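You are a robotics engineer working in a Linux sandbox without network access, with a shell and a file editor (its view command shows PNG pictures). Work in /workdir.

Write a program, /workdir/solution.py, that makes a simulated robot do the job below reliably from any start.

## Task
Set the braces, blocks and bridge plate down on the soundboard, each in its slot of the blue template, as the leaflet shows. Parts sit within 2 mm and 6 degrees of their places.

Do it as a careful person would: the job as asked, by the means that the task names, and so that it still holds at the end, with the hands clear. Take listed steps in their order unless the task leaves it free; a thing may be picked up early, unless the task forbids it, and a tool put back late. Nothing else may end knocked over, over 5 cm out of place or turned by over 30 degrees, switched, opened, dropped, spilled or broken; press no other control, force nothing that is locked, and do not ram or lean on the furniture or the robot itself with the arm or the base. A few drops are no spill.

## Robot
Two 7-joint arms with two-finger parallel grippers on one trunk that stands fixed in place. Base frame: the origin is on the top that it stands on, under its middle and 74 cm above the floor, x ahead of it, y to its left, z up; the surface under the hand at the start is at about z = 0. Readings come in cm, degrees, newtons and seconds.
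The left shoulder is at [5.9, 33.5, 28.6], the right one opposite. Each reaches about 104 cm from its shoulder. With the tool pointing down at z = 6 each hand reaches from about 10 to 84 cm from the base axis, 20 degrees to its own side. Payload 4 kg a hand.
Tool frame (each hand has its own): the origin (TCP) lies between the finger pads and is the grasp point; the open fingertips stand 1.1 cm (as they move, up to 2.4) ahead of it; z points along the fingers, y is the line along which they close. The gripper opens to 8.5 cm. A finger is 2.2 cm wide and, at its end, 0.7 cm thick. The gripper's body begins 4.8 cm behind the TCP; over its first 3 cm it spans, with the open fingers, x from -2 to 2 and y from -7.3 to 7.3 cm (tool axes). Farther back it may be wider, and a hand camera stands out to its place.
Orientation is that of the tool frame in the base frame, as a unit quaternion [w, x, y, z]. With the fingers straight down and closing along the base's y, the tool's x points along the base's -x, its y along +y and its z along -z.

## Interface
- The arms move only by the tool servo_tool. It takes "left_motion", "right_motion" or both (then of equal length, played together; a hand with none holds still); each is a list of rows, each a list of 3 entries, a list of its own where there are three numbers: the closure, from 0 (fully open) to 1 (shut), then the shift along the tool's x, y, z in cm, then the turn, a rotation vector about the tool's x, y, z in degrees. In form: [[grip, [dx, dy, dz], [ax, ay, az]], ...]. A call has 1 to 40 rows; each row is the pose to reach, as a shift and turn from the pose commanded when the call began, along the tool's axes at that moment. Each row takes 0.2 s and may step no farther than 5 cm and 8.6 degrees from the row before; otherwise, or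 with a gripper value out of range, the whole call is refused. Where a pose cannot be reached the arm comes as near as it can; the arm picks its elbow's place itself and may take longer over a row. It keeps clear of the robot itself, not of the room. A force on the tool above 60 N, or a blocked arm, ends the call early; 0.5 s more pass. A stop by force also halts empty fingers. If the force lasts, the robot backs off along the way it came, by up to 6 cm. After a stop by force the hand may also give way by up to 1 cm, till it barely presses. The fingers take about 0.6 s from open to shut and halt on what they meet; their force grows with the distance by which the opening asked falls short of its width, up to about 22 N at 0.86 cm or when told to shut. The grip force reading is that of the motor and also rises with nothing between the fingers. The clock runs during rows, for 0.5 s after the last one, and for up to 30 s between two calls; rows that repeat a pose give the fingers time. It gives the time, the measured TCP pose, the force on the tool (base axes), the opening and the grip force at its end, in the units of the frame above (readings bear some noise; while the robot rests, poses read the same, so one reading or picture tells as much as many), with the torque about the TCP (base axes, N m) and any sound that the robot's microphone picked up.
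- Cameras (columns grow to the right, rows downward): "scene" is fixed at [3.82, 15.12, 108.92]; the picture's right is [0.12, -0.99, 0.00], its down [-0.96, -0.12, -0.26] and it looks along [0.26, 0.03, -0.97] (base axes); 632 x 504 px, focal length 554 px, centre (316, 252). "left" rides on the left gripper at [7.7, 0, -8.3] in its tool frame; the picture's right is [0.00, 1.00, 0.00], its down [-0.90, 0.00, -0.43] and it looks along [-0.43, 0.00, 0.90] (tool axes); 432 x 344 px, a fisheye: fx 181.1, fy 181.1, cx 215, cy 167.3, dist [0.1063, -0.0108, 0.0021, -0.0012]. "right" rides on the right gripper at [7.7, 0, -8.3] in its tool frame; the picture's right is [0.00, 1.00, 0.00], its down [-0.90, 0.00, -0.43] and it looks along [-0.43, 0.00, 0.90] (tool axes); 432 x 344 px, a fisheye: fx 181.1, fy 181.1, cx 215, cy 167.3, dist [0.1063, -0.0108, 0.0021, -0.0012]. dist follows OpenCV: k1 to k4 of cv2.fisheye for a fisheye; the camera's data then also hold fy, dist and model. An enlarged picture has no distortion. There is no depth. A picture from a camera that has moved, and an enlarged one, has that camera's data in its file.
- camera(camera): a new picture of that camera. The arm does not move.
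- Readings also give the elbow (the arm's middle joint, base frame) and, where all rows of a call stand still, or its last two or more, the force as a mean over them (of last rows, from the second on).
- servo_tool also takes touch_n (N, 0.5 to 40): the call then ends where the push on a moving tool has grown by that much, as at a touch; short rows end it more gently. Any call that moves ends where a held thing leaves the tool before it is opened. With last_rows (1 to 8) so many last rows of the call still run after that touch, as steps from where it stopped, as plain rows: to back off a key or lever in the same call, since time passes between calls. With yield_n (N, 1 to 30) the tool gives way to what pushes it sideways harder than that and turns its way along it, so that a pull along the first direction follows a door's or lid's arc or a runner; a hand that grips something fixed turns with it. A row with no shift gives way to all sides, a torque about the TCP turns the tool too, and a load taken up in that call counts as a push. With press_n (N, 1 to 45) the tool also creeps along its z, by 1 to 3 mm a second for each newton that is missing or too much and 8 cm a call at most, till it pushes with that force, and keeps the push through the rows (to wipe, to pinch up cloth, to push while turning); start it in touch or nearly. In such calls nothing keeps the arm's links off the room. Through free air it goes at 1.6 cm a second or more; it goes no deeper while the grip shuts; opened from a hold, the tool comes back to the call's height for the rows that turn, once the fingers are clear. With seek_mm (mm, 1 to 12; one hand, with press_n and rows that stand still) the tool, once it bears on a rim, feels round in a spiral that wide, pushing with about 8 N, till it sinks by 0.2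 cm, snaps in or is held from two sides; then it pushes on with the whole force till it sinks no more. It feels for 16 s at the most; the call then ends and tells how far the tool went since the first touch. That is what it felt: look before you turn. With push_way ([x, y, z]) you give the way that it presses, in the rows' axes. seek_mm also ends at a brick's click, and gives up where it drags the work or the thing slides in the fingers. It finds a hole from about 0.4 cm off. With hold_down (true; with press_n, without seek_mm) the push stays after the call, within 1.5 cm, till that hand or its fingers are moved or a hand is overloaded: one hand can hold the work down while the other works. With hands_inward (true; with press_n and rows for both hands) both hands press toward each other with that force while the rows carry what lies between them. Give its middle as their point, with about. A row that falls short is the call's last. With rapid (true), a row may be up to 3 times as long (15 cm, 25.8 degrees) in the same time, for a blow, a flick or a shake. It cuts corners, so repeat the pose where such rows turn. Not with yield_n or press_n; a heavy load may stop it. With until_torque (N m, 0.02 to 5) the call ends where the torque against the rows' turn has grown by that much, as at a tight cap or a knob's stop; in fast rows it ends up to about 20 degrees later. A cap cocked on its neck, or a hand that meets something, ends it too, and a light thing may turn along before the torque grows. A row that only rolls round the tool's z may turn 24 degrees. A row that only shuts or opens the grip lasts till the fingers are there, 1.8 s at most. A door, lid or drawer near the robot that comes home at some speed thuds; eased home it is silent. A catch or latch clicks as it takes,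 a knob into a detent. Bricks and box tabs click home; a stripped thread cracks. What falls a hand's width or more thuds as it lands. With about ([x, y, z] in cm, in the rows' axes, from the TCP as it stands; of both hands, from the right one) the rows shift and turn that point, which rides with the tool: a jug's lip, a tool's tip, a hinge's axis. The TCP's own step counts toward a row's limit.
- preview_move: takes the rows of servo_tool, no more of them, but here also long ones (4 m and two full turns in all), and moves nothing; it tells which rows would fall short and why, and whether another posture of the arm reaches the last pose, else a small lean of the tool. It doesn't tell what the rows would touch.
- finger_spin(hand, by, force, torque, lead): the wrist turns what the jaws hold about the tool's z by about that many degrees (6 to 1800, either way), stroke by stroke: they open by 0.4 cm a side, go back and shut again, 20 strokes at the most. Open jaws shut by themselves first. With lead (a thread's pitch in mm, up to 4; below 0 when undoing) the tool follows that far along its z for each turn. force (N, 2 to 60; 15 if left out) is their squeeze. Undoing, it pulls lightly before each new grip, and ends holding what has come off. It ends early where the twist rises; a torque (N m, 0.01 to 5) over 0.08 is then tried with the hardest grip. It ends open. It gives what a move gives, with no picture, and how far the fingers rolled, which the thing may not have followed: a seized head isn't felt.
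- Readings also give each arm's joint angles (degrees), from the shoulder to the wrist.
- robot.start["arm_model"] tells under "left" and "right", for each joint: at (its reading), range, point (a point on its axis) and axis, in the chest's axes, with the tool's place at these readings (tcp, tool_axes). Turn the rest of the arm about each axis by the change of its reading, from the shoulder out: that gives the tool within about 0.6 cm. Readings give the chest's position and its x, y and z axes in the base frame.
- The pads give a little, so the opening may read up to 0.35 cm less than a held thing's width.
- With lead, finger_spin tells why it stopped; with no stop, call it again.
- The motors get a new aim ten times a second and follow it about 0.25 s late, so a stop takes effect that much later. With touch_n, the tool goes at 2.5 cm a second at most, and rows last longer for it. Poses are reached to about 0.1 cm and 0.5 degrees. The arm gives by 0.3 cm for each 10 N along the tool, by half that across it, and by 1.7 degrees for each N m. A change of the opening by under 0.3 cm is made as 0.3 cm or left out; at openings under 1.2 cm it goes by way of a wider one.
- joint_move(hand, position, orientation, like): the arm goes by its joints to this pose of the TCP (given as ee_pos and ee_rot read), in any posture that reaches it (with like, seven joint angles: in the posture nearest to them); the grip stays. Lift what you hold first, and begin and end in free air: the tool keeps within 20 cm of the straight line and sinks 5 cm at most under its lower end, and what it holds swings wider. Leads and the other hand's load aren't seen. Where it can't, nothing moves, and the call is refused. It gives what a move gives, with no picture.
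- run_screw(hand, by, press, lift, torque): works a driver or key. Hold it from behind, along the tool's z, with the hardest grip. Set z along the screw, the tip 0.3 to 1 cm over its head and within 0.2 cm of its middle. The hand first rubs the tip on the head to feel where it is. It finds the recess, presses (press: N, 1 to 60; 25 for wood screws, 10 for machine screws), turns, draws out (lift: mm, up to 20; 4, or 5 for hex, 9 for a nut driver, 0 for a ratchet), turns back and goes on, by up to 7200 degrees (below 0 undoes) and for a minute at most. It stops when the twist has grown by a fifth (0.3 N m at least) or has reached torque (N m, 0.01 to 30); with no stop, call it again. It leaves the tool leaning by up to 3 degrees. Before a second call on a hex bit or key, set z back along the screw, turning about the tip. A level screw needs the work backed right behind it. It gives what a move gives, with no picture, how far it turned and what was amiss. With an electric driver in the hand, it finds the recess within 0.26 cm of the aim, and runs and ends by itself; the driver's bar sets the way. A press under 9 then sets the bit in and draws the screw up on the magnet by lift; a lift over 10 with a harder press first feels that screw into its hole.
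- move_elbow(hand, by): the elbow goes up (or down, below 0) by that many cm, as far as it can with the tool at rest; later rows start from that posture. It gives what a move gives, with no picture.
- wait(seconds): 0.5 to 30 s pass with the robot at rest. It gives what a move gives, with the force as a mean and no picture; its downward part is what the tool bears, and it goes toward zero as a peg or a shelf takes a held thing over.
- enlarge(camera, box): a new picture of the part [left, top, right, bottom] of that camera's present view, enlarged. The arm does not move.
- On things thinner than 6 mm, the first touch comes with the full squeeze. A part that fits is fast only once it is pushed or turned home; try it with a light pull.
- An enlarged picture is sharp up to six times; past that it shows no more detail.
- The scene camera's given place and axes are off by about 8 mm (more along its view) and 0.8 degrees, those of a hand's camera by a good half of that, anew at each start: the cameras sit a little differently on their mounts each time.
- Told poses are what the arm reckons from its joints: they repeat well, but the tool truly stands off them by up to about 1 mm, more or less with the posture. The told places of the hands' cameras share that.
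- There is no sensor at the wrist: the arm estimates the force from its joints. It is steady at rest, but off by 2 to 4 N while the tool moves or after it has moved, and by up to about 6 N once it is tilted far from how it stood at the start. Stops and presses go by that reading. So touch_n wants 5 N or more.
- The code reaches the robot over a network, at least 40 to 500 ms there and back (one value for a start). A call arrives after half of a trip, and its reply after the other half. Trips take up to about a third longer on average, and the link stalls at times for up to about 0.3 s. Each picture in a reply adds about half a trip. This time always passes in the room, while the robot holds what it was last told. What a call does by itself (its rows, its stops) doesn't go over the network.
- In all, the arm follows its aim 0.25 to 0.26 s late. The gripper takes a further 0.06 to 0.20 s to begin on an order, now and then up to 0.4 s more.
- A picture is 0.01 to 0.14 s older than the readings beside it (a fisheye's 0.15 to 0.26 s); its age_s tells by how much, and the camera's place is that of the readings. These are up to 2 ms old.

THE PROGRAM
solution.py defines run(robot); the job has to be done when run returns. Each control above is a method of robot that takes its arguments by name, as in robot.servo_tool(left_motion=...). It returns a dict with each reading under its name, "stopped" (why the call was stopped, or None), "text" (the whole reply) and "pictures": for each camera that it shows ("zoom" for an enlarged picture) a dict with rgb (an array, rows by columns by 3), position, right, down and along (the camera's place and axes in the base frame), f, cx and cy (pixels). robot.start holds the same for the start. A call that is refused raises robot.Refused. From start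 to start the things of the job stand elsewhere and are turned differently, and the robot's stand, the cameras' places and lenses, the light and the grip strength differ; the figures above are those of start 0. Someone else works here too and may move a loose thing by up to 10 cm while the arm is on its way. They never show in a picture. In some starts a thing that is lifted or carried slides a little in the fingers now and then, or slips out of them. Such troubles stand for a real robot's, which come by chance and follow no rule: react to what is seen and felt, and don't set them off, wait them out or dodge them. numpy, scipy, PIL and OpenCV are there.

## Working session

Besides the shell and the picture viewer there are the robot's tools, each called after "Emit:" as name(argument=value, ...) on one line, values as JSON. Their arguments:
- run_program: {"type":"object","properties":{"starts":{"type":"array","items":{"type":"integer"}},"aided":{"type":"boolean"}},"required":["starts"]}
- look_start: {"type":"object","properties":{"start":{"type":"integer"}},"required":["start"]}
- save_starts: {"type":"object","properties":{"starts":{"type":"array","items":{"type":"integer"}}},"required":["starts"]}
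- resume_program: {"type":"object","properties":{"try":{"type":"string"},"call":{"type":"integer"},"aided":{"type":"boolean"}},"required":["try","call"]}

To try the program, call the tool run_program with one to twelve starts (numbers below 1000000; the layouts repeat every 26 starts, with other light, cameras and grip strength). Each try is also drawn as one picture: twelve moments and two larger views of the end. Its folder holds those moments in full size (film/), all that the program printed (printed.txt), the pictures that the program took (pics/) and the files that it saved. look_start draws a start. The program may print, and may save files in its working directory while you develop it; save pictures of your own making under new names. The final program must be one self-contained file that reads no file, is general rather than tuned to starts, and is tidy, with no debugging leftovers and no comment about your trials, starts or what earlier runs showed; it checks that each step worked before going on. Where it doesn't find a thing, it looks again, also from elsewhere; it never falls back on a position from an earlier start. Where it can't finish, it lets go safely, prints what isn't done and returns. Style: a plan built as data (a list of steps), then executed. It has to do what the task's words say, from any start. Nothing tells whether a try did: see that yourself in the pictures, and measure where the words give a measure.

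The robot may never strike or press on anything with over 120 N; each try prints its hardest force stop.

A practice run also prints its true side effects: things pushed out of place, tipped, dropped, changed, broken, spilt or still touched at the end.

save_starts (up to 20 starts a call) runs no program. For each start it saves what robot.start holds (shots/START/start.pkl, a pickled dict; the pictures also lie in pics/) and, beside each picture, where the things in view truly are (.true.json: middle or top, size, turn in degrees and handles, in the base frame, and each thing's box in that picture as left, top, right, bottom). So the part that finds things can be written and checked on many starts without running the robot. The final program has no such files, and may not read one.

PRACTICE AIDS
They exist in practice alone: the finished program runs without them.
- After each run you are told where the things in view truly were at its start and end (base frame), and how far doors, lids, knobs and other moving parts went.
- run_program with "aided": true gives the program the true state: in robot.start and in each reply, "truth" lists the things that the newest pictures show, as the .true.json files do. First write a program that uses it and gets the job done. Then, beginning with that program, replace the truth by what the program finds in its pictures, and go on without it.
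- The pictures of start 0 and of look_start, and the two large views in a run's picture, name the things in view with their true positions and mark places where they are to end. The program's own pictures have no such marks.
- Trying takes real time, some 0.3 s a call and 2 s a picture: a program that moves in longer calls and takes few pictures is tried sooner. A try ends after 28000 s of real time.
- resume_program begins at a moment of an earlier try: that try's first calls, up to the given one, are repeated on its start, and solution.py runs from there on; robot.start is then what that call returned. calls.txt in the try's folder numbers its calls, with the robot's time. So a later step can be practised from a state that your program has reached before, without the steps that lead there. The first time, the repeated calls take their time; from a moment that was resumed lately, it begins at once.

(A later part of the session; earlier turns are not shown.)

```bash
cd /workdir; cat src/80_worker*
```

```text
# ---------------------------------------------------------------- moving about and looking

LOOKS = 70  # places that one search may go to
SEARCH_GRID = [(x, y, -TEMPLATE_TOP) for x in range(-63, 28, 18) for y in range(-27, 28, 18)]  # in the template's frame


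def around(points, radius):
    """The corners of a level square round each point."""
    return (np.reshape(points, (-1, 1, 3)) + rectangle(2 * radius, 2 * radius, 0)).reshape(-1, 3)


def side_offsets(part, sides):
    """Where a camera may stand, from the part, to see it from those sides."""
    return [part.foot[:3, :3] @ (x, side * y, z) for x, y, z in ((0, 17, 19), (9, 17, 20), (-9, 17, 20), (0, 15, 26))
            for side in sides]


class Worker:
    """Moves the arms through the room and keeps what is known of it up to date."""

    def __init__(self, robot):
        self.hands = [Hand(robot, name) for name in ("left", "right")]
        template = self.find_template(robot)
        self.room = Room(self.hands, template, Walls([hand.overview for hand in self.hands], template))
        for hand in self.hands:
            hand.parking = max(PARKINGS, key=lambda angles: min(
                0, self.room.gap_to_furniture(hand.chain.body(angles, HAND_ROUGHLY)[0])))
        self.able = []       # the hands whose cameras are calibrated
        self.hints = []      # the points of each thing that showed but could not be made out
        self.suspect = None  # where a part was lost
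        self.begun = False   # a part has been touched
        self.unsure = False  # something went wrong that may have disturbed the seated parts

    def find_template(self, robot):
        """The template's rough pose, from the hands' cameras or else from the fixed one."""
        for _ in range(3):
            template = spot_template([hand.overview for hand in self.hands])
            if template is None:
                picture = robot.camera(camera="scene")["pictures"]["scene"]
                template = spot_template([View(picture, Camera(picture), pose(picture["position"] - LENS))])
            if template is not None:
                return template
            for hand in self.hands:
                hand.look_round()
        raise Trouble("the template is not to be seen")

    def travel(self, hand, angles, goal=None):
        """Takes the arm to a posture, with an idle other one out of the way. Returns whether there was a free way."""
        other = self.room.other(hand)
        if angles is not hand.parking and other.load is None:
            self.park(other)
        goal = hand.chain.forward(angles)[0] if goal is None else goal
        for _ in range(4):
            stops = self.room.route(hand, hand.angles, angles, hand.riding, other.angles)
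            if stops is None:
                break
            if all(hand.swing(stop, goal if stop is angles else hand.chain.forward(stop)[0]) for stop in stops):
                return True
        return False

    def park(self, hand):
        if not hand.parked and not self.travel(hand, hand.parking):
            raise Trouble(f"the {hand.name} arm has no free way to its rest")

    def look(self, hand, points):
        view = hand.look(points)
        other = self.room.other(hand)
        view.hidden = view.behind(np.vstack([
            self.room.fixed, hand.chain.body(hand.angles, hand_shape(round(hand.opening, 1)))[0],
            other.chain.body(other.angles, HAND_ROUGHLY)[0]]))
        view.hidden[[0, -1]] = view.hidden[:, [0, -1]] = 1
        return view

    def viewpoints(self, hand, target, eyes, yaws):
        """Yields postures that put the camera at one of the eyes, with the target in plain sight."""
        for pitch, swivel, eye in itertools.product((0, 20, -20, 40), SWIVELS[:3], eyes):
            if gaps_to_spheres(beads(eye, target + 2 * unit(eye - target), 0, 1), self.room.fixed).min() < 0:
                continue
            goals = [pose(eye) @ tool_turn(yaw, pitch) @ pose(-LENS) for yaw in yaws]
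            askew = [np.linalg.norm((hand.pixels(goal, target) - (215, 110)) / (110, 65)) for goal in goals]
            postures = [hand.chain.posture(goal, swivel) for goal, off in zip(goals, askew) if off < 1]
            postures = [angles for angles in postures
                        if angles is not None and abs(angles[0]) < BACKWARD
                        and self.room.gap_in_travel(hand, angles, hand.riding) > 0.5]
            if postures:
                yield min(postures, key=lambda angles: abs(angles - hand.angles).max())

    def face(self, target, offsets, hands=None, yaws=range(0, 360, 30)):
        """Takes a camera to one of the offsets from the target, the earlier the better. Returns its hand, or None."""
        for hand in hands or self.hands_for(target):
            for angles in itertools.islice(self.viewpoints(hand, target, [target + way for way in offsets], yaws), 3):
                if self.travel(hand, angles):
                    return hand
        return None

    def hands_for(self, point):
        """The hands with a calibrated camera, the handier for that place first."""
        return sorted(self.able, key=lambda hand: np.linalg.norm(point - hand.chain.shoulder) + 25 * hand.parked)

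    def calibrate(self, hand, turned):
        """Finds how the hand's camera sits, from views of the template that are turned against each other."""
        room, views = self.room, []
        inward = heading(hand.chain.shoulder - room.template[:3, 3])
        offsets = [(0, 0, 26)] + [move(flat(0, 0, 0, inward + way), (9, 0, 25)) for way in (180, 0, 90, -90)]
        for turn, x, y in ((-135, -6, 0), (-45, 5, 3), (45, -6, 0), (135, 5, -3)):
            target = move(room.template, (x, y, 0))
            if self.face(target, offsets, [hand], [inward + turned + turn + by for by in (0, 20, -20)]):
                views.append(self.look(hand, around(target, 20)))
        template = calibrate(views, room.template, [part.corners for part in room.parts]) if len(views) > 1 else None
        if template is not None:
            self.able.append(hand)
            room.template, room.walls = template, Walls([each.overview for each in self.hands], template)
            for view in views:
                self.note(view)

    def review(self, wood, part):
        """Checks a known part against the wood that a view shows. Returns whether the view casts doubt on it."""
        room, view, rested = self.room, wood.view, self.room.without(part).rested
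        hiding = room.hiding(wood.pale, part) + (room.rest_corners() if wood.pale else [])
        wood, cover = wood.without(grown(view.cover(hiding), 2)), view.cover([part.corners])
        expected = cv2.countNonZero(cover & wood.clear)
        if not view.sees_well(part.middle) or expected < 150 or wood.shown(part) < 0.3:
            return False
        patch = wood.at(part)
        if len(patch.pixels) < 0.2 * expected or len(patch.rim) < 12:
            room.loose.remove(part)
            self.hints.append(part.middle[None])
            return False
        fitted = (patch.fitted if is_ready(part) and not part.tumbled else patch.refitted)(part, rested)
        match = patch.match(fitted)
        own = patch.within(grown(cover, view.span(0.35, 3, 12)))  # where another one has come to touch it
        if match < 0.7 and len(own.rim) > max(12, 0.65 * own.border.sum()):
            if own.match(apart := own.fitted(part, rested)) > 0.75:
                fitted, match = apart, own.match(apart)
        if match < 0.5:
            return True
        part.stance, part.foot = fitted.stance, fitted.foot
        return False

    def sought(self, doubted):
        return [*self.missing(), *(part.shape.size[0] for part in doubted if part in self.room.loose)]

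    def discover(self, patch, doubted):
        """Adds the part that a patch shows, in place of the doubted ones that it overlaps."""
        room, lost = self.room, self.sought(doubted) if self.begun else []
        part = patch.view.sees_well(patch.spot) and patch.recognised(room.without(*doubted).rested, lost)
        if not part:
            return None
        part.tumbled = self.begun or not is_ready(part)
        room.loose = [old for old in room.loose if old not in doubted or not patch.overlap(old)] + [part]
        if part.shape is PLATE and room.rests is None:
            room.rests = [] if room.on_board(part.middle) else [raised(part.foot, -REST_SIZE[2])]
        return part

    def hint_at(self, patch):
        """Keeps the place of a patch that could not be made out, if its size is that of a part or a piece of one."""
        raised_spots, spots = (patch.view.on_plane(patch.pixels[::5], z) for z in (TEMPLATE_TOP + 0.5, 0.8))
        on_blue = TEMPLATE.under(local(self.room.template, raised_spots)).mean() > 0.5
        if (0.25 if on_blue else 0.8) < len(patch.pixels) * patch.view.grain(spots[0]) ** 2 < 80:
            self.hints.append(raised_spots if self.room.on_board(raised_spots).mean() > 0.5 else spots)

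    def unexplained(self, wood, doubted, bridging):
        """The pieces of wood on the table that belong neither to a known part nor to the plate's rest."""
        room, view = self.room, wood.view
        rests = view.cover(room.rest_corners(0.8))
        pieces = wood.without(grown(view.cover(room.hiding(wood.pale, *doubted)), 2)).pieces(bridging)
        return [piece for piece in pieces
                if room.walls.gaps(as_spheres(piece.spot))[0] > 0.6 and rests[piece.mask > 0].mean() < 0.85]

    def untangle(self, pieces, doubted):
        """Looks for long braces among pieces of spruce that have run together or are cut apart."""
        if pieces:
            for strip in replace(pieces[0], mask=np.max([piece.mask for piece in pieces], axis=0)).strips(3):
                if len(strip.pixels) and not self.discover(strip, doubted):
                    self.hint_at(strip)

    def note(self, view):
        """Brings the list of loose parts up to date with a view. Returns the parts that it casts doubt on."""
        room = self.room
        template = fit_template(view, room.template, [part.corners for part in room.parts])
        backdrop = BLUE_OR_PLATE if any(step.shape is PLATE for step in room.seated) else BLUE
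        pale, dark = woods(view, room.template if template is None else template, backdrop)
        doubted = [part for part in list(room.loose) if self.review(pale if part.shape.pale else dark, part)]
        for wood, bridging in itertools.product((dark, pale), (3, 1)):
            if wood is pale and bridging == 1 and self.begun and max(self.sought(doubted), default=0) > 6:
                self.untangle(self.unexplained(wood, doubted, 1), doubted)
            for patch in self.unexplained(wood, doubted, bridging):
                if not self.discover(patch, doubted) and bridging == 1:
                    self.hint_at(patch)
        known = grown(view.cover([part.corners for part in room.loose]), 2)
        colours = view.colours(view.project(TABLE_GRID))
        table = is_wood(colours) & (abs(paleness(colours)) < 0.02) | ~view.spared(known, TABLE_GRID)
        room.vote(np.where(table, 3, -1) * view.spared(view.hidden, TABLE_GRID))
        return [part for part in doubted if part in room.loose]

    def missing(self):
        """The lengths of the parts that are still to be set and have not been seen."""
        return (Counter(step.shape.size[0] for step in PLAN if step not in self.room.seated)
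                - Counter(part.shape.size[0] for part in self.room.loose))

    def examine(self, spot, earlier_eyes):
        """Looks at a place from a new side, if possible with nothing fixed in front of it or behind it."""
        def crowding(offset):
            sight = np.linspace(np.r_[spot + offset, 0], np.r_[spot + (0, 0, 1), 5], 25)
            return -min(0, gaps_to_spheres(sight, self.room.fixed).min())

        offsets = [(0, 0, 30)] + [move(flat(0, 0, 0, way), (aside, 0, 27))
                                  for aside in (11, 19) for way in range(0, 360, 45)]
        offsets = [way for way in offsets if all(np.linalg.norm(spot + way - eye) > 10 for eye in earlier_eyes)]
        hand = self.face(spot, sorted(offsets, key=crowding)[:7])
        if hand:
            earlier = len(self.hints)
            self.note(self.look(hand, around(spot, 18)))
            near = [hint for hint in self.hints[earlier:] if np.linalg.norm(hint - spot, axis=1).min() < 5]
            for hint in sorted(near, key=len, reverse=True)[:2]:
                if self.missing():
                    self.note(self.look(hand, around(hint, 3)))
            earlier_eyes.append(move(hand.tool, LENS))

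    def rub(self, hand, reach, shifts):
        """Presses the shut fingertips on a part and takes it through the level shifts. Returns whether it could."""
        hand.set_opening(0)
        if not self.travel(hand, reach.angles, reach.hover):
            return False
        hand.slide(raised(reach.tool, 2), touch_n=7)
        hand.slide(raised(reach.tool, -0.8), stride=0.25, touch_n=5)
        hand.play([shifted(hand.aim, shift) for shift in shifts], press_n=6, push_way=(-hand.tool[2, :3]).tolist())
        hand.rise()
        return True

    def drag(self, part, away=(0, 0, 0)):
        """Drags a part to where it has more room, if possible in the direction `away`. Returns whether it could."""
        for hand in self.hands_for(part.middle):
            reach, shift = plan_drag(self.room, hand, part, away) or (None, None)
            if reach and self.rub(hand, reach, np.linspace((0, 0, 0), shift, 12)):
                self.unsure = True
                return True
        return False

    def stir(self, spot):
        """Drags what cannot be made out there by one end, if it can only be a lost part. Returns whether it did."""
        room = self.room
        hints = [hint for hint in self.hints if np.linalg.norm(hint.mean(axis=0) - spot) < 3 and len(hint) > 3]
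        if not hints or not self.begun:
            return False
        hint = max(hints, key=len)
        way = max(hint - hint.mean(axis=0), key=np.linalg.norm)
        end = hint.mean(axis=0) + unit(way) * max(0, np.linalg.norm(way) - 1.5)
        ours = BOARD.distance(local(room.template, end)) < 1 or room.is_bare(as_spheres(end))
        return ours and self.drag(room.rested(Part(stances_of(SHORT_BRACE)[1], flat(*end, heading(way)))), unit(way))

    def next_look(self, visits):
        """The place most worth a look, whether something unclear showed there, and how often it has been looked at."""
        def repeats(spot):
            return sum(np.linalg.norm(spot - visit) < 5 for visit in visits)

        def cost(option):
            spot, hinted, count = option
            return 10 * count + 14 * (1 + count) * (not hinted) + 1000 * (count > 2) + np.linalg.norm(spot - middle)

        room, middle = self.room, self.suspect
        if middle is None:
            middle = np.mean([part.middle for part in room.loose] or [room.template[:3, 3]], axis=0)
        hints = [hint.mean(axis=0) for hint in self.hints]
        spots = [(spot, True) for spot in hints if room.gap_to_parts(as_spheres(spot)) > 0.5]
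        spots += [(spot, False) for spot in move(room.template, SEARCH_GRID)]
        return min(((spot, hinted, repeats(spot)) for spot, hinted in spots if room.in_bounds(spot)), key=cost)

    def search(self, steps):
        """Looks at what has not been made out, and over the table, till the parts for these steps are known.

        Any other part that has just been lost is looked for, too, for a while. Returns whether they are known.
        """
        def found():
            return not any(step.shape.size[0] in self.missing() for step in steps)

        visits, eyes, stirs = [], [], 0
        if self.suspect is not None:
            self.hints.append(self.suspect * (1, 1, 0) + [(0, 0, 1)])
        for look in range(LOOKS):
            if found() and (self.suspect is None or look > 8 or not self.missing()):
                break
            spot, hinted, count = self.next_look(visits)
            self.examine(spot, eyes if count else [])
            visits.append(spot)
            eyes += [move(hand.tool, LENS) for hand in self.hands]
            if count == 2 and hinted and stirs < 4 and not found() and self.stir(spot):
                visits = [visit for visit in visits if np.linalg.norm(spot - visit) > 5]
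                self.hints = [hint for hint in self.hints if np.linalg.norm(hint.mean(axis=0) - spot) > 5]
                self.hints.append(spot[None])
                eyes, stirs = [], stirs + 1
        self.hints, self.suspect = [], None
        return found()

    def confirm(self, view, part):
        """Measures a part anew, as far as the view shows it."""
        before = part.frame
        doubted = self.note(view)
        distance, angle = gap_between(before, part.frame)
        if part in doubted:
            raise self.lost(part, f"the {part.shape.name} does not look as it did")
        if part not in self.room.loose or distance > 1.5 or angle > 20:
            raise Trouble(f"the {part.shape.name} is not where it was", near=part.middle)

    def lost(self, part, why):
        """Forgets where a part is, so that it is looked for anew. Returns the trouble."""
        self.room.loose.remove(part)
        return Trouble(why, near=part.middle)

    def find_facing(self, part):
        """Looks at a brace from the side: whether it is upright, and of a cross brace which it is and how it faces."""
        def in_sight(offset):
            sights = np.vstack([beads(mark, part.middle + offset, 0.3, 0.3) for mark in marks])
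            return self.room.gap_to_boxes(sights, skip=part) > 0

        out = NOTCH_X if part.shape.notch_z else part.shape.size[0] / 2 - 0.5
        marks = move(part.frame, [(-out, 0, 0.9), (out, 0, 0.9)])
        offsets = list(filter(in_sight, side_offsets(part, self.room.chance.permutation((1, -1)))))
        while part.unclear and (hand := self.face(part.middle, offsets)):
            view = self.look(hand, around(part.corners[:4], 2))
            self.confirm(view, part)
            part.tumbled = False
            if part.shape.notch_z:
                options = [Part(standing(shape), part.foot @ turn)
                           for shape in (WIDE_BRACE, SLIM_BRACE) for turn in (pose(), HALF_TURN)]
                *_, second, best = sorted(options, key=lambda option: notch_evidence(view, option))
                if notch_evidence(view, best) > max(0.025, 1.5 * notch_evidence(view, second)):
                    part.stance, part.foot, part.facing_known = best.stance, best.foot, True
            offsets = [offset for offset in offsets if np.linalg.norm(part.middle + offset - view.eye[:3, 3]) > 4]
```

```bash
cd /workdir; cat src/20_model* src/60_hand*
```

```text
# ---------------------------------------------------------------- the parts and the template

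BOARD_TOP = 1.2
TEMPLATE_TOP = 1.85
SLOT_DEPTH = 0.4
SLOT_PLAY = 0.05
NOTCH_X = 2.26
REST_SIZE = (4.4, 3.2, 0.8)


@dataclass(eq=False)
class Shape:
    """A kind of part. Its frame lies in the middle of the underside, with x along it and z up."""
    name: str
    corners: np.ndarray      # the first four go round the underside
    pale: bool               # spruce, or else a dark wood
    tip_height: float        # where the fingertips take it, over the underside
    reversible: bool = True  # fits its slot either way round
    notch_z: float = 0       # the height of the middle of its notch, which lies at NOTCH_X

    def size(self):
        return np.ptp(self.corners, axis=0)

    @property
    def slender(self):
        return self.pale and self.size[0] > 6

    @property
    def sag(self):
        """How far it can slide down in the fingers before it falls."""
        return self.size[2] - self.tip_height

    def edge_points(self):
        return np.vstack([along_sides(ring, 1.0, 0)[0] for ring in (self.corners[:4], self.corners[-4:])])


def rectangle(length, width, z):
    return np.array([(x * length / 2, y * width / 2, z) for x, y in ((-1, -1), (1, -1), (1, 1), (-1, 1))])


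def cuboid(length, width, height):
    return np.vstack([rectangle(length, width, 0), rectangle(length, width, height)])


def brace(name, length, width, height, notch_z=0):
    ridge = rectangle(length - 2 * min(0.22 * length, 3.5), width, height)
    return Shape(name, np.vstack([cuboid(length, width, 0.6), ridge]), True, 0.6, not notch_z, notch_z)


PLATE = Shape("bridge plate", np.array([(x, y, z) for z in (0, 0.5) for x, y in
                                        ((-2.8, -1.2), (2.8, -1.2), (5.2, 1.2), (-5.2, 1.2))]),
              pale=False, tip_height=0.12, reversible=False)
SHORT_BRACE = brace("short brace", 3.4, 0.6, 1.3)
WIDE_BRACE = brace("wide cross brace", 23.8, 0.9, 1.5, notch_z=1.1)
SLIM_BRACE = brace("slim cross brace", 23.8, 0.7, 1.5, notch_z=0.35)
LONG_TONE_BAR = brace("long tone bar", 13.26, 0.6, 1.4)
SHORT_TONE_BAR = brace("short tone bar", 10.0, 0.6, 1.4)
TRANSVERSE_BAR = brace("transverse bar", 15.6, 0.9, 1.7)
TAIL_BLOCK = Shape("tail block", cuboid(3.8, 1.4, 5), pale=False, tip_height=2.2)
NECK_BLOCK = Shape("neck block", cuboid(4.6, 2.6, 5), pale=False, tip_height=2.2)


@dataclass(eq=False)
class Step:
    """A part and its slot. The template's frame lies on top at the crossing, x toward the neck."""
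    shape: Shape
    x: float
    y: float
    yaw: float

    @property
    def seat(self):
        return flat(self.x, self.y, -SLOT_DEPTH, self.yaw)

    @property
    def rim(self):
        corners = self.shape.corners[:4]
        ahead, behind = (unit(np.roll(corners, by, axis=0) - corners) for by in (-1, 1))
        outward = -(ahead + behind) / np.cross(ahead, behind)[:, 2:]
        return move(raised(self.seat, SLOT_DEPTH), corners + SLOT_PLAY * outward)


# In the order of the leaflet.
PLAN = [
    Step(PLATE, -5.407, 0, 90),
    Step(SHORT_BRACE, 8.06, 4.16, 0),
    Step(SHORT_BRACE, 8.06, -4.16, 0),
    Step(SHORT_BRACE, -2.024, 5.99, 45),
    Step(SHORT_BRACE, -4.726, 8.694, 45),
    Step(SHORT_BRACE, -2.024, -5.99, -45),
    Step(SHORT_BRACE, -4.726, -8.694, -45),
    Step(WIDE_BRACE, -1.6, -1.6, 45),
    Step(SLIM_BRACE, -1.6, 1.6, -45),
    Step(LONG_TONE_BAR, -9.71, 0.5, 101.31),
    Step(SHORT_TONE_BAR, -12.51, -1.3, 101.53),
    Step(TRANSVERSE_BAR, 10.915, 0, 90),
    Step(TAIL_BLOCK, -15.815, 0, 90),
    Step(NECK_BLOCK, 14.12, 0, 90),
]

BOARD_CORNERS = cuboid(37, 28, BOARD_TOP) - (0.5, 0, TEMPLATE_TOP)
HALF_OUTLINE = [(16.3, 0), (16.04, 4.18), (14.13, 8.11), (9.36, 9.51), (3.91, 8.44), (-0.29, 9.32),
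                (-3.97, 11.41), (-7.17, 12.47), (-10.8, 12.33), (-14.56, 10.15), (-16.89, 5.51), (-17.51, 0)]


def template_outline():
    """Clockwise, so that the blue lies to the right of it, as of the slots' rims."""
    knots = [(x, -y, 0) for x, y in HALF_OUTLINE] + [(x, y, 0) for x, y in HALF_OUTLINE[-2::-1]]
    curve = CubicSpline(np.linspace(0, 1, len(knots)), knots, bc_type="periodic")
    return curve(np.linspace(0, 1, 480, endpoint=False))


OUTLINE = template_outline()
SOUNDHOLE = np.array([move(flat(5.91, 0, 0, angle), (3.1, 0, 0)) for angle in range(0, 360, 8)])


def template_edges():
    """Points on the edges of the blue, and the edges' directions."""
    runs = [along_sides(step.rim, 0.22, 0.18) for step in PLAN]
    runs += [(curve, tangents(curve)) for curve in (OUTLINE, SOUNDHOLE)]
    points, ways = (np.vstack(column) for column in zip(*runs))
    off_crossing = np.linalg.norm(points, axis=1) > 0.9
    return points[off_crossing], ways[off_crossing]


TEMPLATE_EDGES = template_edges()


class Area:
    """A level surface at the height `top`, drawn from polygons in the template's frame."""

    def __init__(self, top, filled, cleared=()):
        outside = np.ones((801, 801), np.uint8)
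        for polygons, value in (([filled], 0), (cleared, 1)):
            for polygon in polygons:
                cv2.fillPoly(outside, [(polygon[:, :2] * 20 + 400).round().astype(np.int32)], value)
        self.top, self.distances = top, cv2.distanceTransform(outside, cv2.DIST_L2, 5) / 20

    def distance(self, points):
        """How far the points are from it, seen from above."""
        mapped = points[..., :2].clip(-20, 20)
        columns, rows = np.moveaxis((mapped * 20 + 400).round().astype(int), -1, 0)
        return self.distances[rows, columns] + abs(points[..., :2] - mapped).max(axis=-1)

    def under(self, points):
        return self.distance(points) == 0


BLUE = Area(TEMPLATE_TOP, OUTLINE, [SOUNDHOLE] + [step.rim for step in PLAN])
BLUE_OR_PLATE = Area(TEMPLATE_TOP, OUTLINE, [SOUNDHOLE] + [step.rim for step in PLAN if step.shape is not PLATE])
TEMPLATE = Area(TEMPLATE_TOP, OUTLINE, [SOUNDHOLE])
SOUNDBOARD = Area(TEMPLATE_TOP - SLOT_DEPTH, OUTLINE + np.cross((0, 0, 0.8), tangents(OUTLINE)), [SOUNDHOLE])
BOARD = Area(BOARD_TOP, BOARD_CORNERS[:4])
LAYERS = (BOARD, SOUNDBOARD, TEMPLATE)


@dataclass(eq=False)
class Stance:
    """A way in which a shape can lie on a level surface."""
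    shape: Shape
    frame: np.ndarray  # of the part, over the middle of the face that it lies on
    falls: int         # quarter turns away from standing

    @property
    def standing(self):
        return not self.falls

    @property
    def righted(self):
        """The stance that is a quarter turn nearer to standing."""
        return stances_of(self.shape)[max(0, self.falls - 1)]

    def size(self):
        return np.ptp(move(self.frame, self.shape.corners), axis=0)


@functools.cache
def stances_of(shape):
    """Standing, on its side, and then a brace upside down or a block on its edge."""
    length, width, height = shape.size
    upside_down, on_edge = (pose((0, 0, height), (180, 0, 0)), 2), (pose((-height / 2, 0, length / 2), (0, 90, 0)), 1)
    ways = [(pose(), 0), (pose((0, height / 2, width / 2), (90, 0, 0)), 1), upside_down if shape.pale else on_edge]
    return [Stance(shape, *way) for way in ways[:1 if shape is PLATE else 3]]


def standing(shape):
    return stances_of(shape)[0]


@dataclass(eq=False)
class Part:
    stance: Stance
    foot: np.ndarray            # the middle of the face that it lies on
    facing_known: bool = False  # of a cross brace: its notch has been seen
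    tumbled: bool = False       # it may have fallen, so its stance is not taken for granted

    @property
    def unclear(self):
        """Whether it has to be seen from the side before it goes into a slot."""
        return self.shape.pale and self.tumbled or self.shape.notch_z > 0 and not self.facing_known

    @property
    def shape(self):
        return self.stance.shape

    @property
    def frame(self):
        return self.foot @ self.stance.frame

    @property
    def corners(self):
        return move(self.frame, self.shape.corners)

    @property
    def middle(self):
        return move(self.foot, (0, 0, self.stance.size[2] / 2))


# ---------------------------------------------------------------- driving a hand

class Trouble(Exception):
    """Something did not go as it should; the step may be tried again, after a look at the place `near`."""

    def __init__(self, why, near=None):
        super().__init__(why)
        self.near = near


class Slip(Trouble):
    """A part has turned in the fingers, or has left them."""


class Hand:
    """An arm with its gripper and camera, and the latest readings of it."""

    def __init__(self, robot, name):
        start = robot.start
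        self.robot, self.name = robot, name
        self.chain = Chain(start["arm_model"][name], from_axes(start["chest position"], start["chest axes"]))
        self.camera = Camera(start["pictures"][name])
        self.asked, self.refused = FULL_OPENING, []  # the opening asked for, and postures that the arm refused
        self.load, self.held, self.span = None, None, 0  # the part in the hand, its pose there and its width
        self.parking = PARKINGS[0]
        self.read(start)
        self.aim = self.tool
        self.overview = View(start["pictures"][name], self.camera, self.tool)

    def read(self, reply):
        axes = Rotation.from_quat(np.roll(reply[f"{self.name}_ee_rot"], -1)).as_matrix().T
        self.tool = from_axes(reply[f"{self.name}_ee_pos"], axes)
        self.angles = np.array(reply[f"{self.name}_joint angles"], float)
        self.opening = reply[f"{self.name}_gripper_width"]
        self.stopped = reply["stopped"]
        if self.stopped:
            self.aim = self.tool
        if self.load is not None and self.opening < self.span - 0.35:
            name, self.span = self.load.shape.name, self.opening
            if self.opening > 0.37:
                raise Slip(f"the {name} turned in the fingers", near=self.tool[:3, 3])
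            self.load = None
            raise Slip(f"the {name} slipped out of the fingers", near=self.tool[:3, 3])

    @property
    def parked(self):
        return abs(self.angles - self.parking).max() < 15

    @property
    def sag(self):
        return 0 if self.load is None else self.load.shape.sag

    @property
    def riding(self):
        """Spheres of the gripper and its load, in the tool frame."""
        if self.load is None:
            return hand_shape(round(self.opening, 1))
        return loaded_hand(self.opening, self.load.shape, self.held)

    def play(self, poses, **options):
        """Goes through the poses, a row each. Returns whether the call ran to its end."""
        steps = [inv(self.aim) @ goal for goal in poses]
        rows = [[1 - self.asked / FULL_OPENING, step[:3, 3].tolist(), turn_of(step).tolist()] for step in steps]
        reply = self.robot.servo_tool(**{f"{self.name}_motion": rows}, **options)
        self.aim = poses[-1]
        self.read(reply)
        return not self.stopped

    def slide(self, goal, stride=1.5, **options):
        """Goes straight to `goal`, by `stride` cm a row at most."""
        distance, angle = gap_between(self.aim, goal)
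        count = min(40, int(max(distance / stride, angle / 4)) + 1)
        return self.play([between(self.aim, goal, (row + 1) / count) for row in range(count)], **options)

    def set_opening(self, opening):
        self.asked = min(opening, FULL_OPENING)
        self.play([self.aim])

    def grip(self, part, width):
        """Closes gently on a part where it is that wide. Returns whether the fingers found it so."""
        for opening in (width + 0.3, width - 0.2, 0):
            self.set_opening(opening)
        self.span = self.opening
        either = part.shape.notch_z > 0 and not part.facing_known  # of the two cross braces
        return abs(self.opening - width) < 0.14 + 0.2 * either

    def release(self, opening):
        self.load = None
        self.set_opening(opening)

    def swing(self, angles, goal, leg=50):
        """Goes by the joints to the pose `goal` in the posture `angles`. Returns whether the arm took the way.

        The legs are short enough to be straight; where the arm refuses one, it is offered shorter ones.
        """
        count = int(abs((angles - self.angles) * (1, 1, 1, 1, 1, 1, 0.4)).max() / leg) + 1
        for share, like in enumerate(np.linspace(self.angles, angles, count + 1)[1:], 1):
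            aim = goal if share == count else self.chain.forward(like)[0]
            try:
                reply = self.robot.joint_move(
                    hand=self.name, position=aim[:3, 3].tolist(), like=like.tolist(),
                    orientation=np.roll(Rotation.from_matrix(aim[:3, :3]).as_quat(), 1).tolist())
            except self.robot.Refused:
                if leg > 15:
                    return self.swing(angles, goal, 15)
                self.refused.append(like)
                return False
            self.aim = aim
            self.read(reply)
            if self.stopped:
                raise Trouble(f"the {self.name} arm was stopped: {self.stopped}")
            if np.linalg.norm(np.subtract(*self.chain.forward([self.angles, like])[1][:, 3])) > ELBOW_ROOM:
                self.refused.append(like)
                return False
        return True

    def over(self, goal):
        """Goes level till the tool stands over `goal`."""
        self.slide(raised(goal, self.aim[2, 3] - goal[2, 3]))

    def settle(self, goal):
        """Goes to `goal`, and makes up for half of what the arm falls short while that is much."""
        self.slide(goal)
        for _ in range(3):
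            distance, angle = gap_between(self.tool, goal)
            if distance < 0.06 and angle < 0.25:
                break
            self.play([self.aim @ inv(self.tool) @ between(self.tool, goal, 0.5)])
            self.aim = goal

    def rise(self):
        """Goes straight up to the height of travel."""
        lacking = HOVER_FLOOR + self.sag - lowest(placed(self.tool, self.riding))
        if lacking > 1:
            self.slide(raised(self.aim, lacking))

    def look_round(self):
        """Takes a new whole picture from higher up."""
        self.slide(raised(self.aim, 5))
        self.read(self.robot.wait(seconds=0.5))
        self.overview = View(self.robot.camera(camera=self.name)["pictures"][self.name], self.camera, self.tool)

    def pixels(self, tool, points):
        """Where points show in the whole picture, with the tool at that pose."""
        return self.overview.project(move(self.overview.tool, local(tool, points)))

    def look(self, points):
        """Comes to rest and takes an enlarged picture of the points, as far as the camera sees them."""
        self.read(self.robot.wait(seconds=0.5))
        pixels, size = self.pixels(self.tool, points), self.overview.rgb.shape[1::-1]
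        low, high = np.clip([pixels.min(axis=0), pixels.max(axis=0)], (95, 0), (size[0] - 95, 235))
        side = max(*(high - low), 72)
        corner = np.clip((low + high - side) / 2, 0, np.subtract(size, side))
        reply = self.robot.enlarge(camera=self.name, box=np.r_[corner, corner + side].astype(int).tolist())
        return View(reply["pictures"]["zoom"], self.camera, self.tool)
```

```bash
cd /workdir; cat src/70_grasp*; cat dev/wrap.py; cat dev/bench.py
```

```text
# ---------------------------------------------------------------- choosing a grasp

SWIVELS = (0, 30, -30, 60, -60, 90, -90)
PITCHES = (0, 12, -12, 22, -22, 32, 42, 52, 62, 68)
ROLLS = (0, 12, -12, 22, -22, 30, -30)
PLAYS = ((1.4, 0.3), (1.0, 0.15), (0.7, 0))  # how much wider than a part the fingers open, with that gap outside


def tool_turn(yaw, pitch=0, roll=0):
    """Fingers down, the camera on the side facing away from `yaw`; with pitch above 0 it is on top."""
    return flat(0, 0, 0, yaw) @ POINTING_DOWN @ pose(turn=(0, pitch, 0)) @ pose(turn=(roll, 0, 0))


@dataclass(eq=False)
class Grasp:
    tool: np.ndarray     # in the part's frame, as the fingers close
    holding: np.ndarray  # the same once it is lifted: slanting pads tip the part till it lies flat on them
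    width: float
    cost: float = 0
    exact: bool = False  # by the sides and without tipping it: good enough to go straight to the slot


def finger_pose(turn, width, height, shift):
    """The tool's pose that has the fingertips at that height, closing along y at x = shift."""
    tip = tip_reach(width)
    tips = move(turn, [(x * PAD_WIDTH / 2, y * width / 2, tip) for x in (-1, 1) for y in (-1, 1)])
    bearing = move(turn, (-np.clip(2 * turn[2, 0], -0.7, 0.7), 0, tip))
    return shifted(turn, (shift - bearing[0], -bearing[1], height - tips[:, 2].min()))


@functools.cache
def grasps_of(stance):
    """The ways to take a part in that stance, the plainest first."""
    shape, (length, width, height) = stance.shape, stance.size
    farthest = np.abs(shape.corners[-4:, 0]).min() - (0.4 if shape.pale else 1.2)
    shifts = [0] + [way * shift for shift in ((0.5,) if length < 5.5 else (1.5, 3, 5, 7.5)) if shift <= farthest
                    for way in (1, -1)]
    tip_height = shape.tip_height if stance.standing else max(0.12, height / 2 - 0.7)
    ways = [(0, width, tip_height, shift, abs(shift) / 2) for shift in shifts]
    if length < FULL_OPENING - 2:
        ends = stance.frame[1, 3] - 0.3 * np.sign(stance.frame[1, 3]) if shape.pale else 0
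        ways += [(90, length, 0.12 if shape.pale else tip_height, ends + shift, 3 + abs(shift))
                 for shift in ((0, 0.65, -0.65) if stance.standing else (0,))]
    grasps = []
    for (across, span, low, shift, cost), yaw, pitch, roll in itertools.product(ways, (0, 180), PITCHES, ROLLS):
        if roll and (across or not stance.standing):
            continue
        tool, holding = (inv(stance.frame) @ flat(0, 0, 0, across)
                         @ finger_pose(tool_turn(yaw, pitch, slant), span, tips, shift)
                         for slant, tips in ((roll, low - span / 2 * np.sin(np.radians(abs(roll)))), (0, low)))
        end = local(holding, (np.sign(move(holding, LENS)[0]) * length / 2, 0, 0.5))
        end_unseen = not across and unit(end - LENS) @ LENS_AXIS < np.cos(np.radians(48))
        cost += abs(pitch) / (10 if pitch > 0 else 6) + abs(roll) / 3 + 2 * end_unseen
        grasps.append(Grasp(tool, holding, span, cost, stance.standing and not (across or roll)))
    return sorted(grasps, key=lambda grasp: grasp.cost)


@dataclass
class Reach:
    """How a hand gets down to a part: from `hover`, in the posture `angles`, with that opening."""
    part: Part
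    tool: np.ndarray
    hover: np.ndarray
    angles: np.ndarray
    opening: float

    @property
    def awkward(self):
        return abs(self.angles[0]) > BACKWARD


def plain_first(ways):
    """Yields reaches or transfers in their order, but those with an arm turned to the back last."""
    awkward = []
    for way in ways:
        if way.awkward:
            awkward.append(way)
        else:
            yield way
    yield from awkward


def plan_approach(room, hand, part, tool, hover, opening):
    """How the arm gets straight from `hover` to `tool`, clear of the furniture; or None."""
    def reach(swivel):
        near = hand.chain.posture(tool, swivel)
        far = None if near is None else hand.chain.follow(hover, near)
        if far is None or hand.chain.slack(far) < 2:
            return None
        body = hand.chain.body([near, (near + far) / 2, far], hand_shape(round(opening, 1)))
        return Reach(part, tool, hover, far, opening) if room.gap_to_furniture(body.reshape(-1, 4)) > 0 else None

    return next(plain_first(filter(None, map(reach, SWIVELS))), None)


def plan_reach(room, hand, part, holding, width, drop=0):
    """How the hand can take or leave the part where it is given, if need be `drop` higher; or None."""
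    tool = part.frame @ holding
    tool = raised(tool, np.clip(0.1 - lowest(placed(tool, hand_shape(round(width, 1)))), 0, drop))
    for play, gap in PLAYS:
        spheres = placed(tool, hand_shape(round(width + play + 2 * gap, 1)))
        if room.gap_to_things(spheres, skip=part) > 0 and room.gap_to_furniture(spheres) > 0:
            low = lowest(placed(tool, loaded_hand(width + play, part.shape, inv(holding)))) - part.shape.sag
            return plan_approach(room, hand, part, tool, raised(tool, HOVER_FLOOR - low), width + play)
    return None


@dataclass
class Transfer:
    """A part's way from where it is to its slot, to another place, or into the other hand."""
    hand: Hand
    grasp: Grasp
    pick: Reach
    put: Reach
    to_slot: bool = False
    relay: "Transfer" = None  # its further way in the other hand

    @property
    def awkward(self):
        return self.pick.awkward or self.put.awkward

    def is_free(self, room):
        riding = loaded_hand(self.grasp.width, self.pick.part.shape, inv(self.grasp.holding))
        return (room.route(self.hand, self.pick.angles, self.put.angles, riding) is not None
                and (self.relay is None or self.relay.is_free(room)))


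def offers(hands, grasps):
    """Pairs of hand and grasp in tiers of equal merit, the best first."""
    pairs = sorted(((grasp.cost + 2.5 * rank, hand, grasp) for rank, hand in enumerate(hands) for grasp in grasps),
                   key=lambda pair: pair[0])
    return [[pair[1:] for pair in tier] for _, tier in itertools.groupby(pairs, key=lambda pair: pair[0])]


def is_ready(part):
    """Whether a part stands level on the table, or the plate on its rest, so that its height is known."""
    heights = (0, REST_SIZE[2]) if part.shape is PLATE else (0,)
    return part.stance.standing and part.foot[2, 2] > 0.9999 and np.isclose(part.foot[2, 3], heights).any()


def seatings(room, hands, part, seat):
    """Yields, in tiers of equal merit, each hand and grasp that can put the part into the seat, and how."""
    seat = raised(seat, max(0, SLOT_DEPTH + 0.1 - part.shape.tip_height))  # as deep as the fingertips let it
    ends = [Part(standing(part.shape), seat @ turn) for turn in (pose(), HALF_TURN)[:1 + part.shape.reversible]]
    for tier in offers(hands, [grasp for grasp in grasps_of(standing(part.shape)) if grasp.exact]):
        yield [(hand, grasp, put) for (hand, grasp), end in itertools.product(tier, ends)
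               if (put := plan_reach(room.without(part), hand, end, grasp.holding, grasp.width))]


def plan_setting(room, hands, part, seat):
    """Yields the transfers that take the part straight to its seat, the best first."""
    for tier in seatings(room, hands, part, seat) if is_ready(part) and not part.unclear else []:
        transfers = [Transfer(hand, grasp, pick, put, to_slot=True) for hand, grasp, put in tier
                     if (pick := plan_reach(room, hand, part, grasp.tool, grasp.width))]
        yield from sorted(transfers, key=lambda way: abs(way.pick.angles - way.put.angles).max()
                          + abs(way.pick.angles - way.hand.angles).max() / 2)


def free_places(room, size, near):
    """Yields poses on bare table at which a thing of that size would stand clear, the roomy and near ones first."""
    spots, end = room.bare_spots(), (size[0] / 2, 0, 0)
    spots = spots[np.argsort(np.linalg.norm(spots - near, axis=1))][:250]
    for (gap, furniture_gap), spot, yaw in itertools.product(((2.4, 6), (1.0, 4)), spots, range(0, 360, 30)):
        spheres = placed(flat(*spot, yaw), beads(end, np.negative(end), gap + size[1] / 2, 1.0))
        if room.is_bare(spheres) and room.gap_to_boxes(spheres) > 0 and room.gap_to_furniture(spheres) > furniture_gap:
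            yield flat(*spot, yaw)


def plan_puts(room, hand, part, stances, holding, width, places):
    """Yields the ways to leave a held part at one of the places, in those of the stances that the grasp allows."""
    for stance in stances:
        if (stance.frame @ holding)[2, 2] < -0.3:
            ends = (replace(part, stance=stance, foot=place) for place in places)
            yield from filter(None, (plan_reach(room, hand, end, holding, width, drop=0.3) for end in ends))


def plan_righting(room, hand, part, grasp, places):
    """How the hand can leave the part at one of the places with that grasp, standing or nearer to it; or None."""
    puts = plan_puts(room.without(part), hand, part, [part.stance.righted], grasp.holding, grasp.width, places)
    return next(puts, None)


def meetings(giver, giving, taking):
    """Yields poses of a part in the air at which the hands that have these two grasps lean to their own sides."""
    ways = giving.holding[:3, 2], taking.holding[:3, 2]
    up, left = -unit(ways[0] + ways[1]), unit(ways[1] - ways[0]) * np.sign(giver.chain.shoulder[1])
    level = inv(from_axes((giving.holding[:3, 3] + taking.holding[:3, 3]) / 2, [np.cross(left, up), left, up]))
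    for z, x, y, yaw in itertools.product((13, 19), (30, 23, 37), (8, -8), (0, 25, -25)):
        yield flat(x, y, z, yaw) @ level


def plan_handover(room, giver, giving, pick, places):
    """The transfer in which the other hand takes a fallen part over and rights it at one of the places; or None."""
    def apart(taking):
        shapes = [[placed(grasp.holding @ pose((0, 0, -back)), hand_shape(round(grasp.width + 1, 1)))
                   for back in (0, 0.7, 1.5, 3)] for grasp in (giving, taking)]
        return all(gaps_to_spheres(np.vstack(a), b[0]).min() > 0.3 for a, b in (shapes, shapes[::-1]))

    def reach(hand, grasp, part):
        tool = part.frame @ grasp.holding
        hover = tool @ pose((0, 0, -9))
        low = lowest(placed(tool, loaded_hand(grasp.width, part.shape, inv(grasp.holding)))) - part.shape.sag
        return low > HOVER_FLOOR and plan_approach(room, hand, part, tool, hover, grasp.width + 1)

    taker, part = room.other(giver), pick.part
    for taking in itertools.islice(filter(apart, grasps_of(part.stance.righted)[:150]), 4):
        put = plan_righting(room, taker, part, taking, places)
        for frame in meetings(giver, giving, taking) if put else []:
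            aloft = replace(part, stance=standing(part.shape), foot=frame)
            if (give := reach(giver, giving, aloft)) and (take := reach(taker, taking, aloft)):
                return Transfer(giver, giving, pick, give, relay=Transfer(taker, taking, take, put))
    return None


def plan_moves(room, hands, part, places):
    """Yields the transfers that take the part to one of the places, and right it if it has fallen."""
    def tightness(way):
        _, grasp, pick = way
        gap = room.gap_to_parts(placed(pick.tool, hand_shape(round(grasp.width, 1))), skip=part)
        return -np.digitize(gap, (0.9, 1.6))

    places = list(itertools.islice(places, 60))
    picks = ((hand, grasp, pick) for hand, grasp in itertools.chain(*offers(hands, grasps_of(part.stance)))
             if (pick := plan_reach(room, hand, part, grasp.tool, grasp.width)))
    for hand, grasp, pick in sorted(itertools.islice(picks, 50), key=tightness):
        if put := plan_righting(room, hand, part, grasp, places):
            yield Transfer(hand, grasp, pick, put)
        elif not part.stance.standing and (handover := plan_handover(room, hand, grasp, pick, places)):
            yield handover


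def plan_staging(room, hands, part, seat):
    """Yields the transfers that stand the part at a free place from which it can go to the seat."""
    def leads_on(place):
        return any(plan_reach(others, hand, Part(standing(part.shape), place), grasp.tool, grasp.width)
                   for hand, grasp, _ in onward)

    others = room.without(part)
    onward = list(itertools.islice(itertools.chain.from_iterable(seatings(room, hands, part, seat)), 6))
    places = free_places(others, part.shape.size, (part.middle + seat[:3, 3]) / 2)
    return plan_moves(room, hands, part, filter(leads_on, places)) if onward else []


def plan_drag(room, hand, part, away):
    """How the shut fingertips get onto a part, and the shift to where most grasps would fit; or None."""
    def choice(shift):
        moved = replace(part, foot=shifted(part.foot, shift))
        edges = as_spheres(move(raised(moved.frame, 0.2), part.shape.edge_points))
        if others.gap_to_boxes(edges) < 0 or not plan_reach(others, hand, moved, inv(part.frame) @ reach.tool, 0):
            return 0
        fitting = sum(bool(plan_reach(others, hand, others.rested(moved), grasp.tool, grasp.width)) for grasp in grasps)
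        return fitting * (3 + unit(shift) @ away) / (5 + np.linalg.norm(shift))

    others, grasps = room.without(part), grasps_of(part.stance)[:60:3] + grasps_of(part.stance)[60::10][:20]
    length, width, height = part.stance.size
    spots = [(0, 0, 0), *rectangle(length - 1.2, 0, 0)[:2], *rectangle(0.6 * length, width - 0.4, 0)]
    on_top = (inv(part.stance.frame) @ shifted(finger_pose(tool_turn(yaw, pitch), 0, height + 0.3, 0), spot)
              for spot in spots for step in (90, 15) for pitch in (0, 22, -22, 42, 62) for yaw in range(0, 360, step))
    reach = next(filter(None, (plan_reach(room, hand, part, tool, 0) for tool in on_top)), None)
    shifts = [move(flat(0, 0, 0, way), (far, 0, 0)) for far in (1, 1.8, 3, 6, 10) for way in range(0, 360, 30)]
    shift = reach and max(shifts, key=choice)
    return (reach, shift) if reach and choice(shift) else None


def gap_of(part, other):
    """How far the other part is from the middle of this one."""
    return gaps_to_box(as_spheres(part.middle), other.foot, other.stance.size)[0]


def lies_on(other, part):
    reach = other.foot[:3, 0] * other.stance.size[0] / 2
    touching = gaps_to_box(beads(other.middle - reach, other.middle + reach, 0, 0.3), part.foot,
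                           part.stance.size + (0, 0, 5)).min() < 0
    return touching and other.middle[2] > part.middle[2] - 0.1 and other.shape is not WIDE_BRACE


def plan_clearing(room, hands, other, part):
    """Yields the transfers that take the other part well away from this one."""
    places = free_places(room.without(other), other.shape.size, other.middle)
    return plan_moves(room, hands, other, (place for place in places
                                           if gap_of(part, Part(standing(other.shape), place)) > 10))


# ======== development wrapper
import pickle, time, traceback, os, sys
np.set_printoptions(precision=2, suppress=True, linewidth=220)
LOG = []; ANG = []; T0 = time.time(); NCALL = [0]
def _wrap(cls, name, after=None, before=None):
    old = getattr(cls, name) if not isinstance(cls, dict) else cls[name]
    def new(*a, **k):
        if before: before(*a, **k)
        r = old(*a, **k)
        if after: after(r, *a, **k)
        return r
    if isinstance(cls, dict): cls[name] = new
    else: setattr(cls, name, new)
_print = print
def _p(*a):
    _print('[%d %.0fs]' % (NCALL[0], time.time() - T0), *a, flush=True)
    if sys.exc_info()[0] and a and str(a[0]).startswith('Trouble') and not issubclass(sys.exc_info()[0], Trouble): _print('CRASH', traceback.format_exc()[-1200:])
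print = _p
def _d(f): return '%s %.1f' % (f[:3, 3], heading(f[:2, 0]))
def _pd(p): return '%s%s %s' % (p.shape.name, '' if p.stance.standing else ' FALLEN%d' % stances_of(p.shape).index(p.stance), _d(p.foot))
def _e(a, b):
    e = inv(a) @ b
    return '%s mm %s deg' % (np.round(e[:3, 3] * 10, 1), np.round(turn_of(e), 2))
def _pack(p): return (p.shape.name, p.frame, stances_of(p.shape).index(p.stance), p.foot, p.facing_known)
class _Robot:
    def __init__(self, r): self.r, self.start, self.Refused, self.last = r, r.start, r.Refused, r.start
    def __getattr__(self, n):
        def f(**k):
            NCALL[0] += 1
            try:
                self.last = out = getattr(self.r, n)(**k)
            except self.Refused as e:
                NCALL[0] -= 1
                _p('REFUSED', n, e, k.get('hand'), np.array(k.get('like', 0)), 'from', np.array(self.last.get(k.get('hand', 'left') + '_joint angles', 0)))
                raise
            ANG.append((NCALL[0], n, {a: out.get(a) for a in ('left_joint angles', 'right_joint angles', 'left_elbow', 'right_elbow', 'stopped')}, k.get('like'), k.get('hand')))
            if out.get('stopped') or 'seek_mm' in k: _p('   ', n, {a: b for a, b in k.items() if 'motion' not in a and a not in ('like', 'orientation', 'push_way', 'position')}, 'STOP', str(out.get('stopped'))[:90])
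            return out
        return f
def _look(v, self, hand, points):
    v.call = NCALL[0]
    LOG.append(dict(call=NCALL[0], hand=hand.name, picture=v.picture, tool=hand.tool, opening=hand.opening, hidden=np.packbits(v.hidden), offset=hand.camera.offset, gains=hand.camera.gains,
                    template=self.room.template, load=hand.load and hand.load.shape.name, held=hand.held, truth=hand.robot.last.get('truth'), rests=self.room.rests, angles=hand.angles,
                    loose=[_pack(p) for p in self.room.loose], seated=[PLAN.index(s) for s in self.room.seated]))
_wrap(Worker, 'look', _look)
_wrap(Worker, 'calibrate', lambda r, s, h, t: _p('calibrated', h.name, h in s.able, h.camera.offset[:3, 3], turn_of(h.camera.offset), _d(s.room.template), len(s.room.loose)))
_wrap(Worker, 'find_facing', lambda r, s, p: _p('facing', _pd(p), 'UNCLEAR' if p.unclear else ''))
_wrap(Worker, 'examine', lambda r, s, spot, e: _p('   examined', spot[:2], len(s.room.loose), [float(k) for k in s.missing()]))
_wrap(Worker, 'discover', lambda r, s, p, d: r and SNAPS and _p('   discovered', _pd(r), '%.2f' % p.match(r)))
_B = [None]
_wrap(Worker, 'confirm', lambda r, s, v, p: _p('   again', _e(_B[0], p.foot)), lambda s, v, p: _B.__setitem__(0, p.foot))
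_wrap(Job, 'take', lambda r, s, h, p, g: _p('   took w=%.2f' % h.opening), lambda s, h, p, g: _p('take', _pd(p), h.name, 'cost %.1f' % g.cost, 'lean', np.round(np.degrees(np.arcsin((p.stance.frame @ g.tool)[:2, 2]))), 'x %.1f' % g.tool[0, 3], 'open %.1f' % h.asked))
_wrap(Job, 'set_down', None, lambda s, h, r: _p('set down', _pd(r.part)))
_wrap(Job, 'judge', lambda r, s, v, st: len(st) > 1 and _p('   overview', ''.join('?' if x is None else '+' if x else '-' for x in r)))
_wrap(Job, 'verdicts', lambda r, *a: _p('   seated?', r))
def _snap(job, step):
    room = job.room
    SNAPS[NCALL[0]] = dict(step=PLAN.index(step), template=room.template, rests=room.rests, bare=room.bare.copy(), able=[h.name for h in job.able],
        loose=[_pack(p) for p in room.loose], seated=[PLAN.index(s) for s in room.seated],
        hands={h.name: (h.camera.offset, h.asked, h.aim) for h in job.hands})
    _p('STEP', PLAN.index(step), step.shape.name, len(room.loose))
SNAPS = {}
_wrap(Job, 'do', None, _snap)
_wrap(globals(), 'fit_held', lambda r, v, f, *a: _p('   held', None if r is None else _e(f, r)))

_wrap(Job, 'insert', lambda r, s, h, g: _p('   insert', r, _e(g, h.tool), 'dz %.1f' % (10 * (h.tool[2, 3] - g[2, 3])), np.array(h.robot.last[h.name + '_force'])))
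_wrap(Trouble, '__init__', lambda r, s, why, near=None: near is not None and _p('   near', near))
_run = run
RESUME = None
def _restore(job, sn):
    room = job.room; SH = {s.shape.name: s.shape for s in PLAN}
    for h in job.hands:
        h.camera.offset, h.asked, h.aim = sn['hands'][h.name]
    room.template, room.rests, room.bare = sn['template'], sn['rests'], sn['bare']; room.votes = 9 * cv2.dilate(np.uint8(room.bare), None, iterations=2).astype(int)
    room.walls = Walls([h.overview for h in job.hands], room.template)
    job.able = [h for h in job.hands if h.name in sn['able']]
    room.loose = [Part(stances_of(SH[n])[k], foot, known) for n, f, k, foot, known in sn['loose']]
    room.seated = {PLAN[k]: Part(standing(PLAN[k].shape), room.template @ PLAN[k].seat) for k in sn['seated']}
def _resumed(robot):
    d, call = RESUME
    first, snaps = pickle.load(open(d + '/snaps.pkl', 'rb')); sn = snaps[call]; now = robot.start
    robot.start = first; job = Job(robot); NCALL[0] = call
    for h in job.hands: h.read(now)
    _restore(job, sn)
    return job, sn['step']
def _rest(job, k):
    job.persist(job.work, 40)
    job.persist(job.withdraw, 4)
def run(robot):
    robot = _Robot(robot)
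    import signal
    def _alarm(*a): raise KeyboardInterrupt('WATCHDOG')
    signal.signal(signal.SIGALRM, _alarm); signal.alarm(2400)
    try:
        _rest(*_resumed(robot)) if RESUME else _run(robot)
    except BaseException:
        _p('CRASH', traceback.format_exc()[-1500:])
    finally:
        pickle.dump(LOG, open('log.pkl', 'wb')); pickle.dump(ANG, open('ang.pkl', 'wb')); pickle.dump((robot.start, SNAPS), open('snaps.pkl', 'wb')); _p('end')
        _print('\n'.join([' '] * 1500))
_wrap(Job, 'hand_over', None, lambda s, g, give, r: _p('hand over at', give.tool[:3, 3], 'taker cost %.1f w %.1f' % (r.grasp.cost, r.grasp.width)))
_wrap(Hand, 'grip', lambda r, h, p, w: r or _p('   grip missed: %.2f for %.2f' % (h.opening, w)))
_wrap(Worker, 'stir', lambda r, s, spot: _p('stir', spot, r))
_wrap(Job, 'feel', lambda r, s, h, p, q: _p('   felt %.2f' % r))
_wrap(Worker, 'rub', None, lambda s, h, r, sh: _p('rub', h.name, r.tool[:3, 3], sh[-1]))
# drop bench
_rng = [None]; _due = [None]; _dropped = Counter()
def _drop(hand, way):
    asked = hand.asked; rows = []
    for k in range(1, 5):
        goal = shifted(hand.aim, way * k) @ pose(turn=(_rng[0].uniform(-3, 3), 0, 0))
        st = inv(hand.aim) @ goal
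        rows.append([1 if k < 2 else 1 - (hand.span + 0.5) / 8.5, st[:3, 3].tolist(), turn_of(st).tolist()])
    _p('BENCH DROP', hand.load.shape.name, hand.tool[:3, 3])
    hand.robot.servo_tool(**{hand.name + '_motion': rows})
    r = hand.robot.servo_tool(**{hand.name + '_motion': [[1, [0, 0, 0], [0, 0, 0]]]})
    try: hand.read(r)
    finally: hand.aim = hand.tool
_take0 = Job.take
def _take(self, hand, part, grasp):
    if _rng[0] is None: _rng[0] = np.random.default_rng(int(abs(hand.robot.start['pictures']['left']['rgb'].sum())))
    _take0(self, hand, part, grasp); _due[0] = None
    n = len(self.room.seated)
    if _rng[0].random() < 0.5 and not _dropped[n]:
        _dropped[n] += 1
        if _rng[0].random() < 0.3: _drop(hand, np.array((0, 0, 1.5)))
        else: _due[0] = _rng[0].uniform(0.15, 1)
Job.take = _take
_swing0 = Hand.swing
def _swing(self, angles, goal, leg=50):
    if self.load is not None and _due[0]:
        f, _due[0] = _due[0], None
        mid = self.angles + f * (angles - self.angles); a = self.chain.forward(mid)[0]; b = self.chain.forward(self.angles + (f - 0.1) * (angles - self.angles))[0]
        _swing0(self, mid, a)
        _drop(self, unit((a - b)[:3, 3] * (1, 1, 0)) * _rng[0].uniform(0.3, 1.2))
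    return _swing0(self, angles, goal, leg)
Hand.swing = _swing
```

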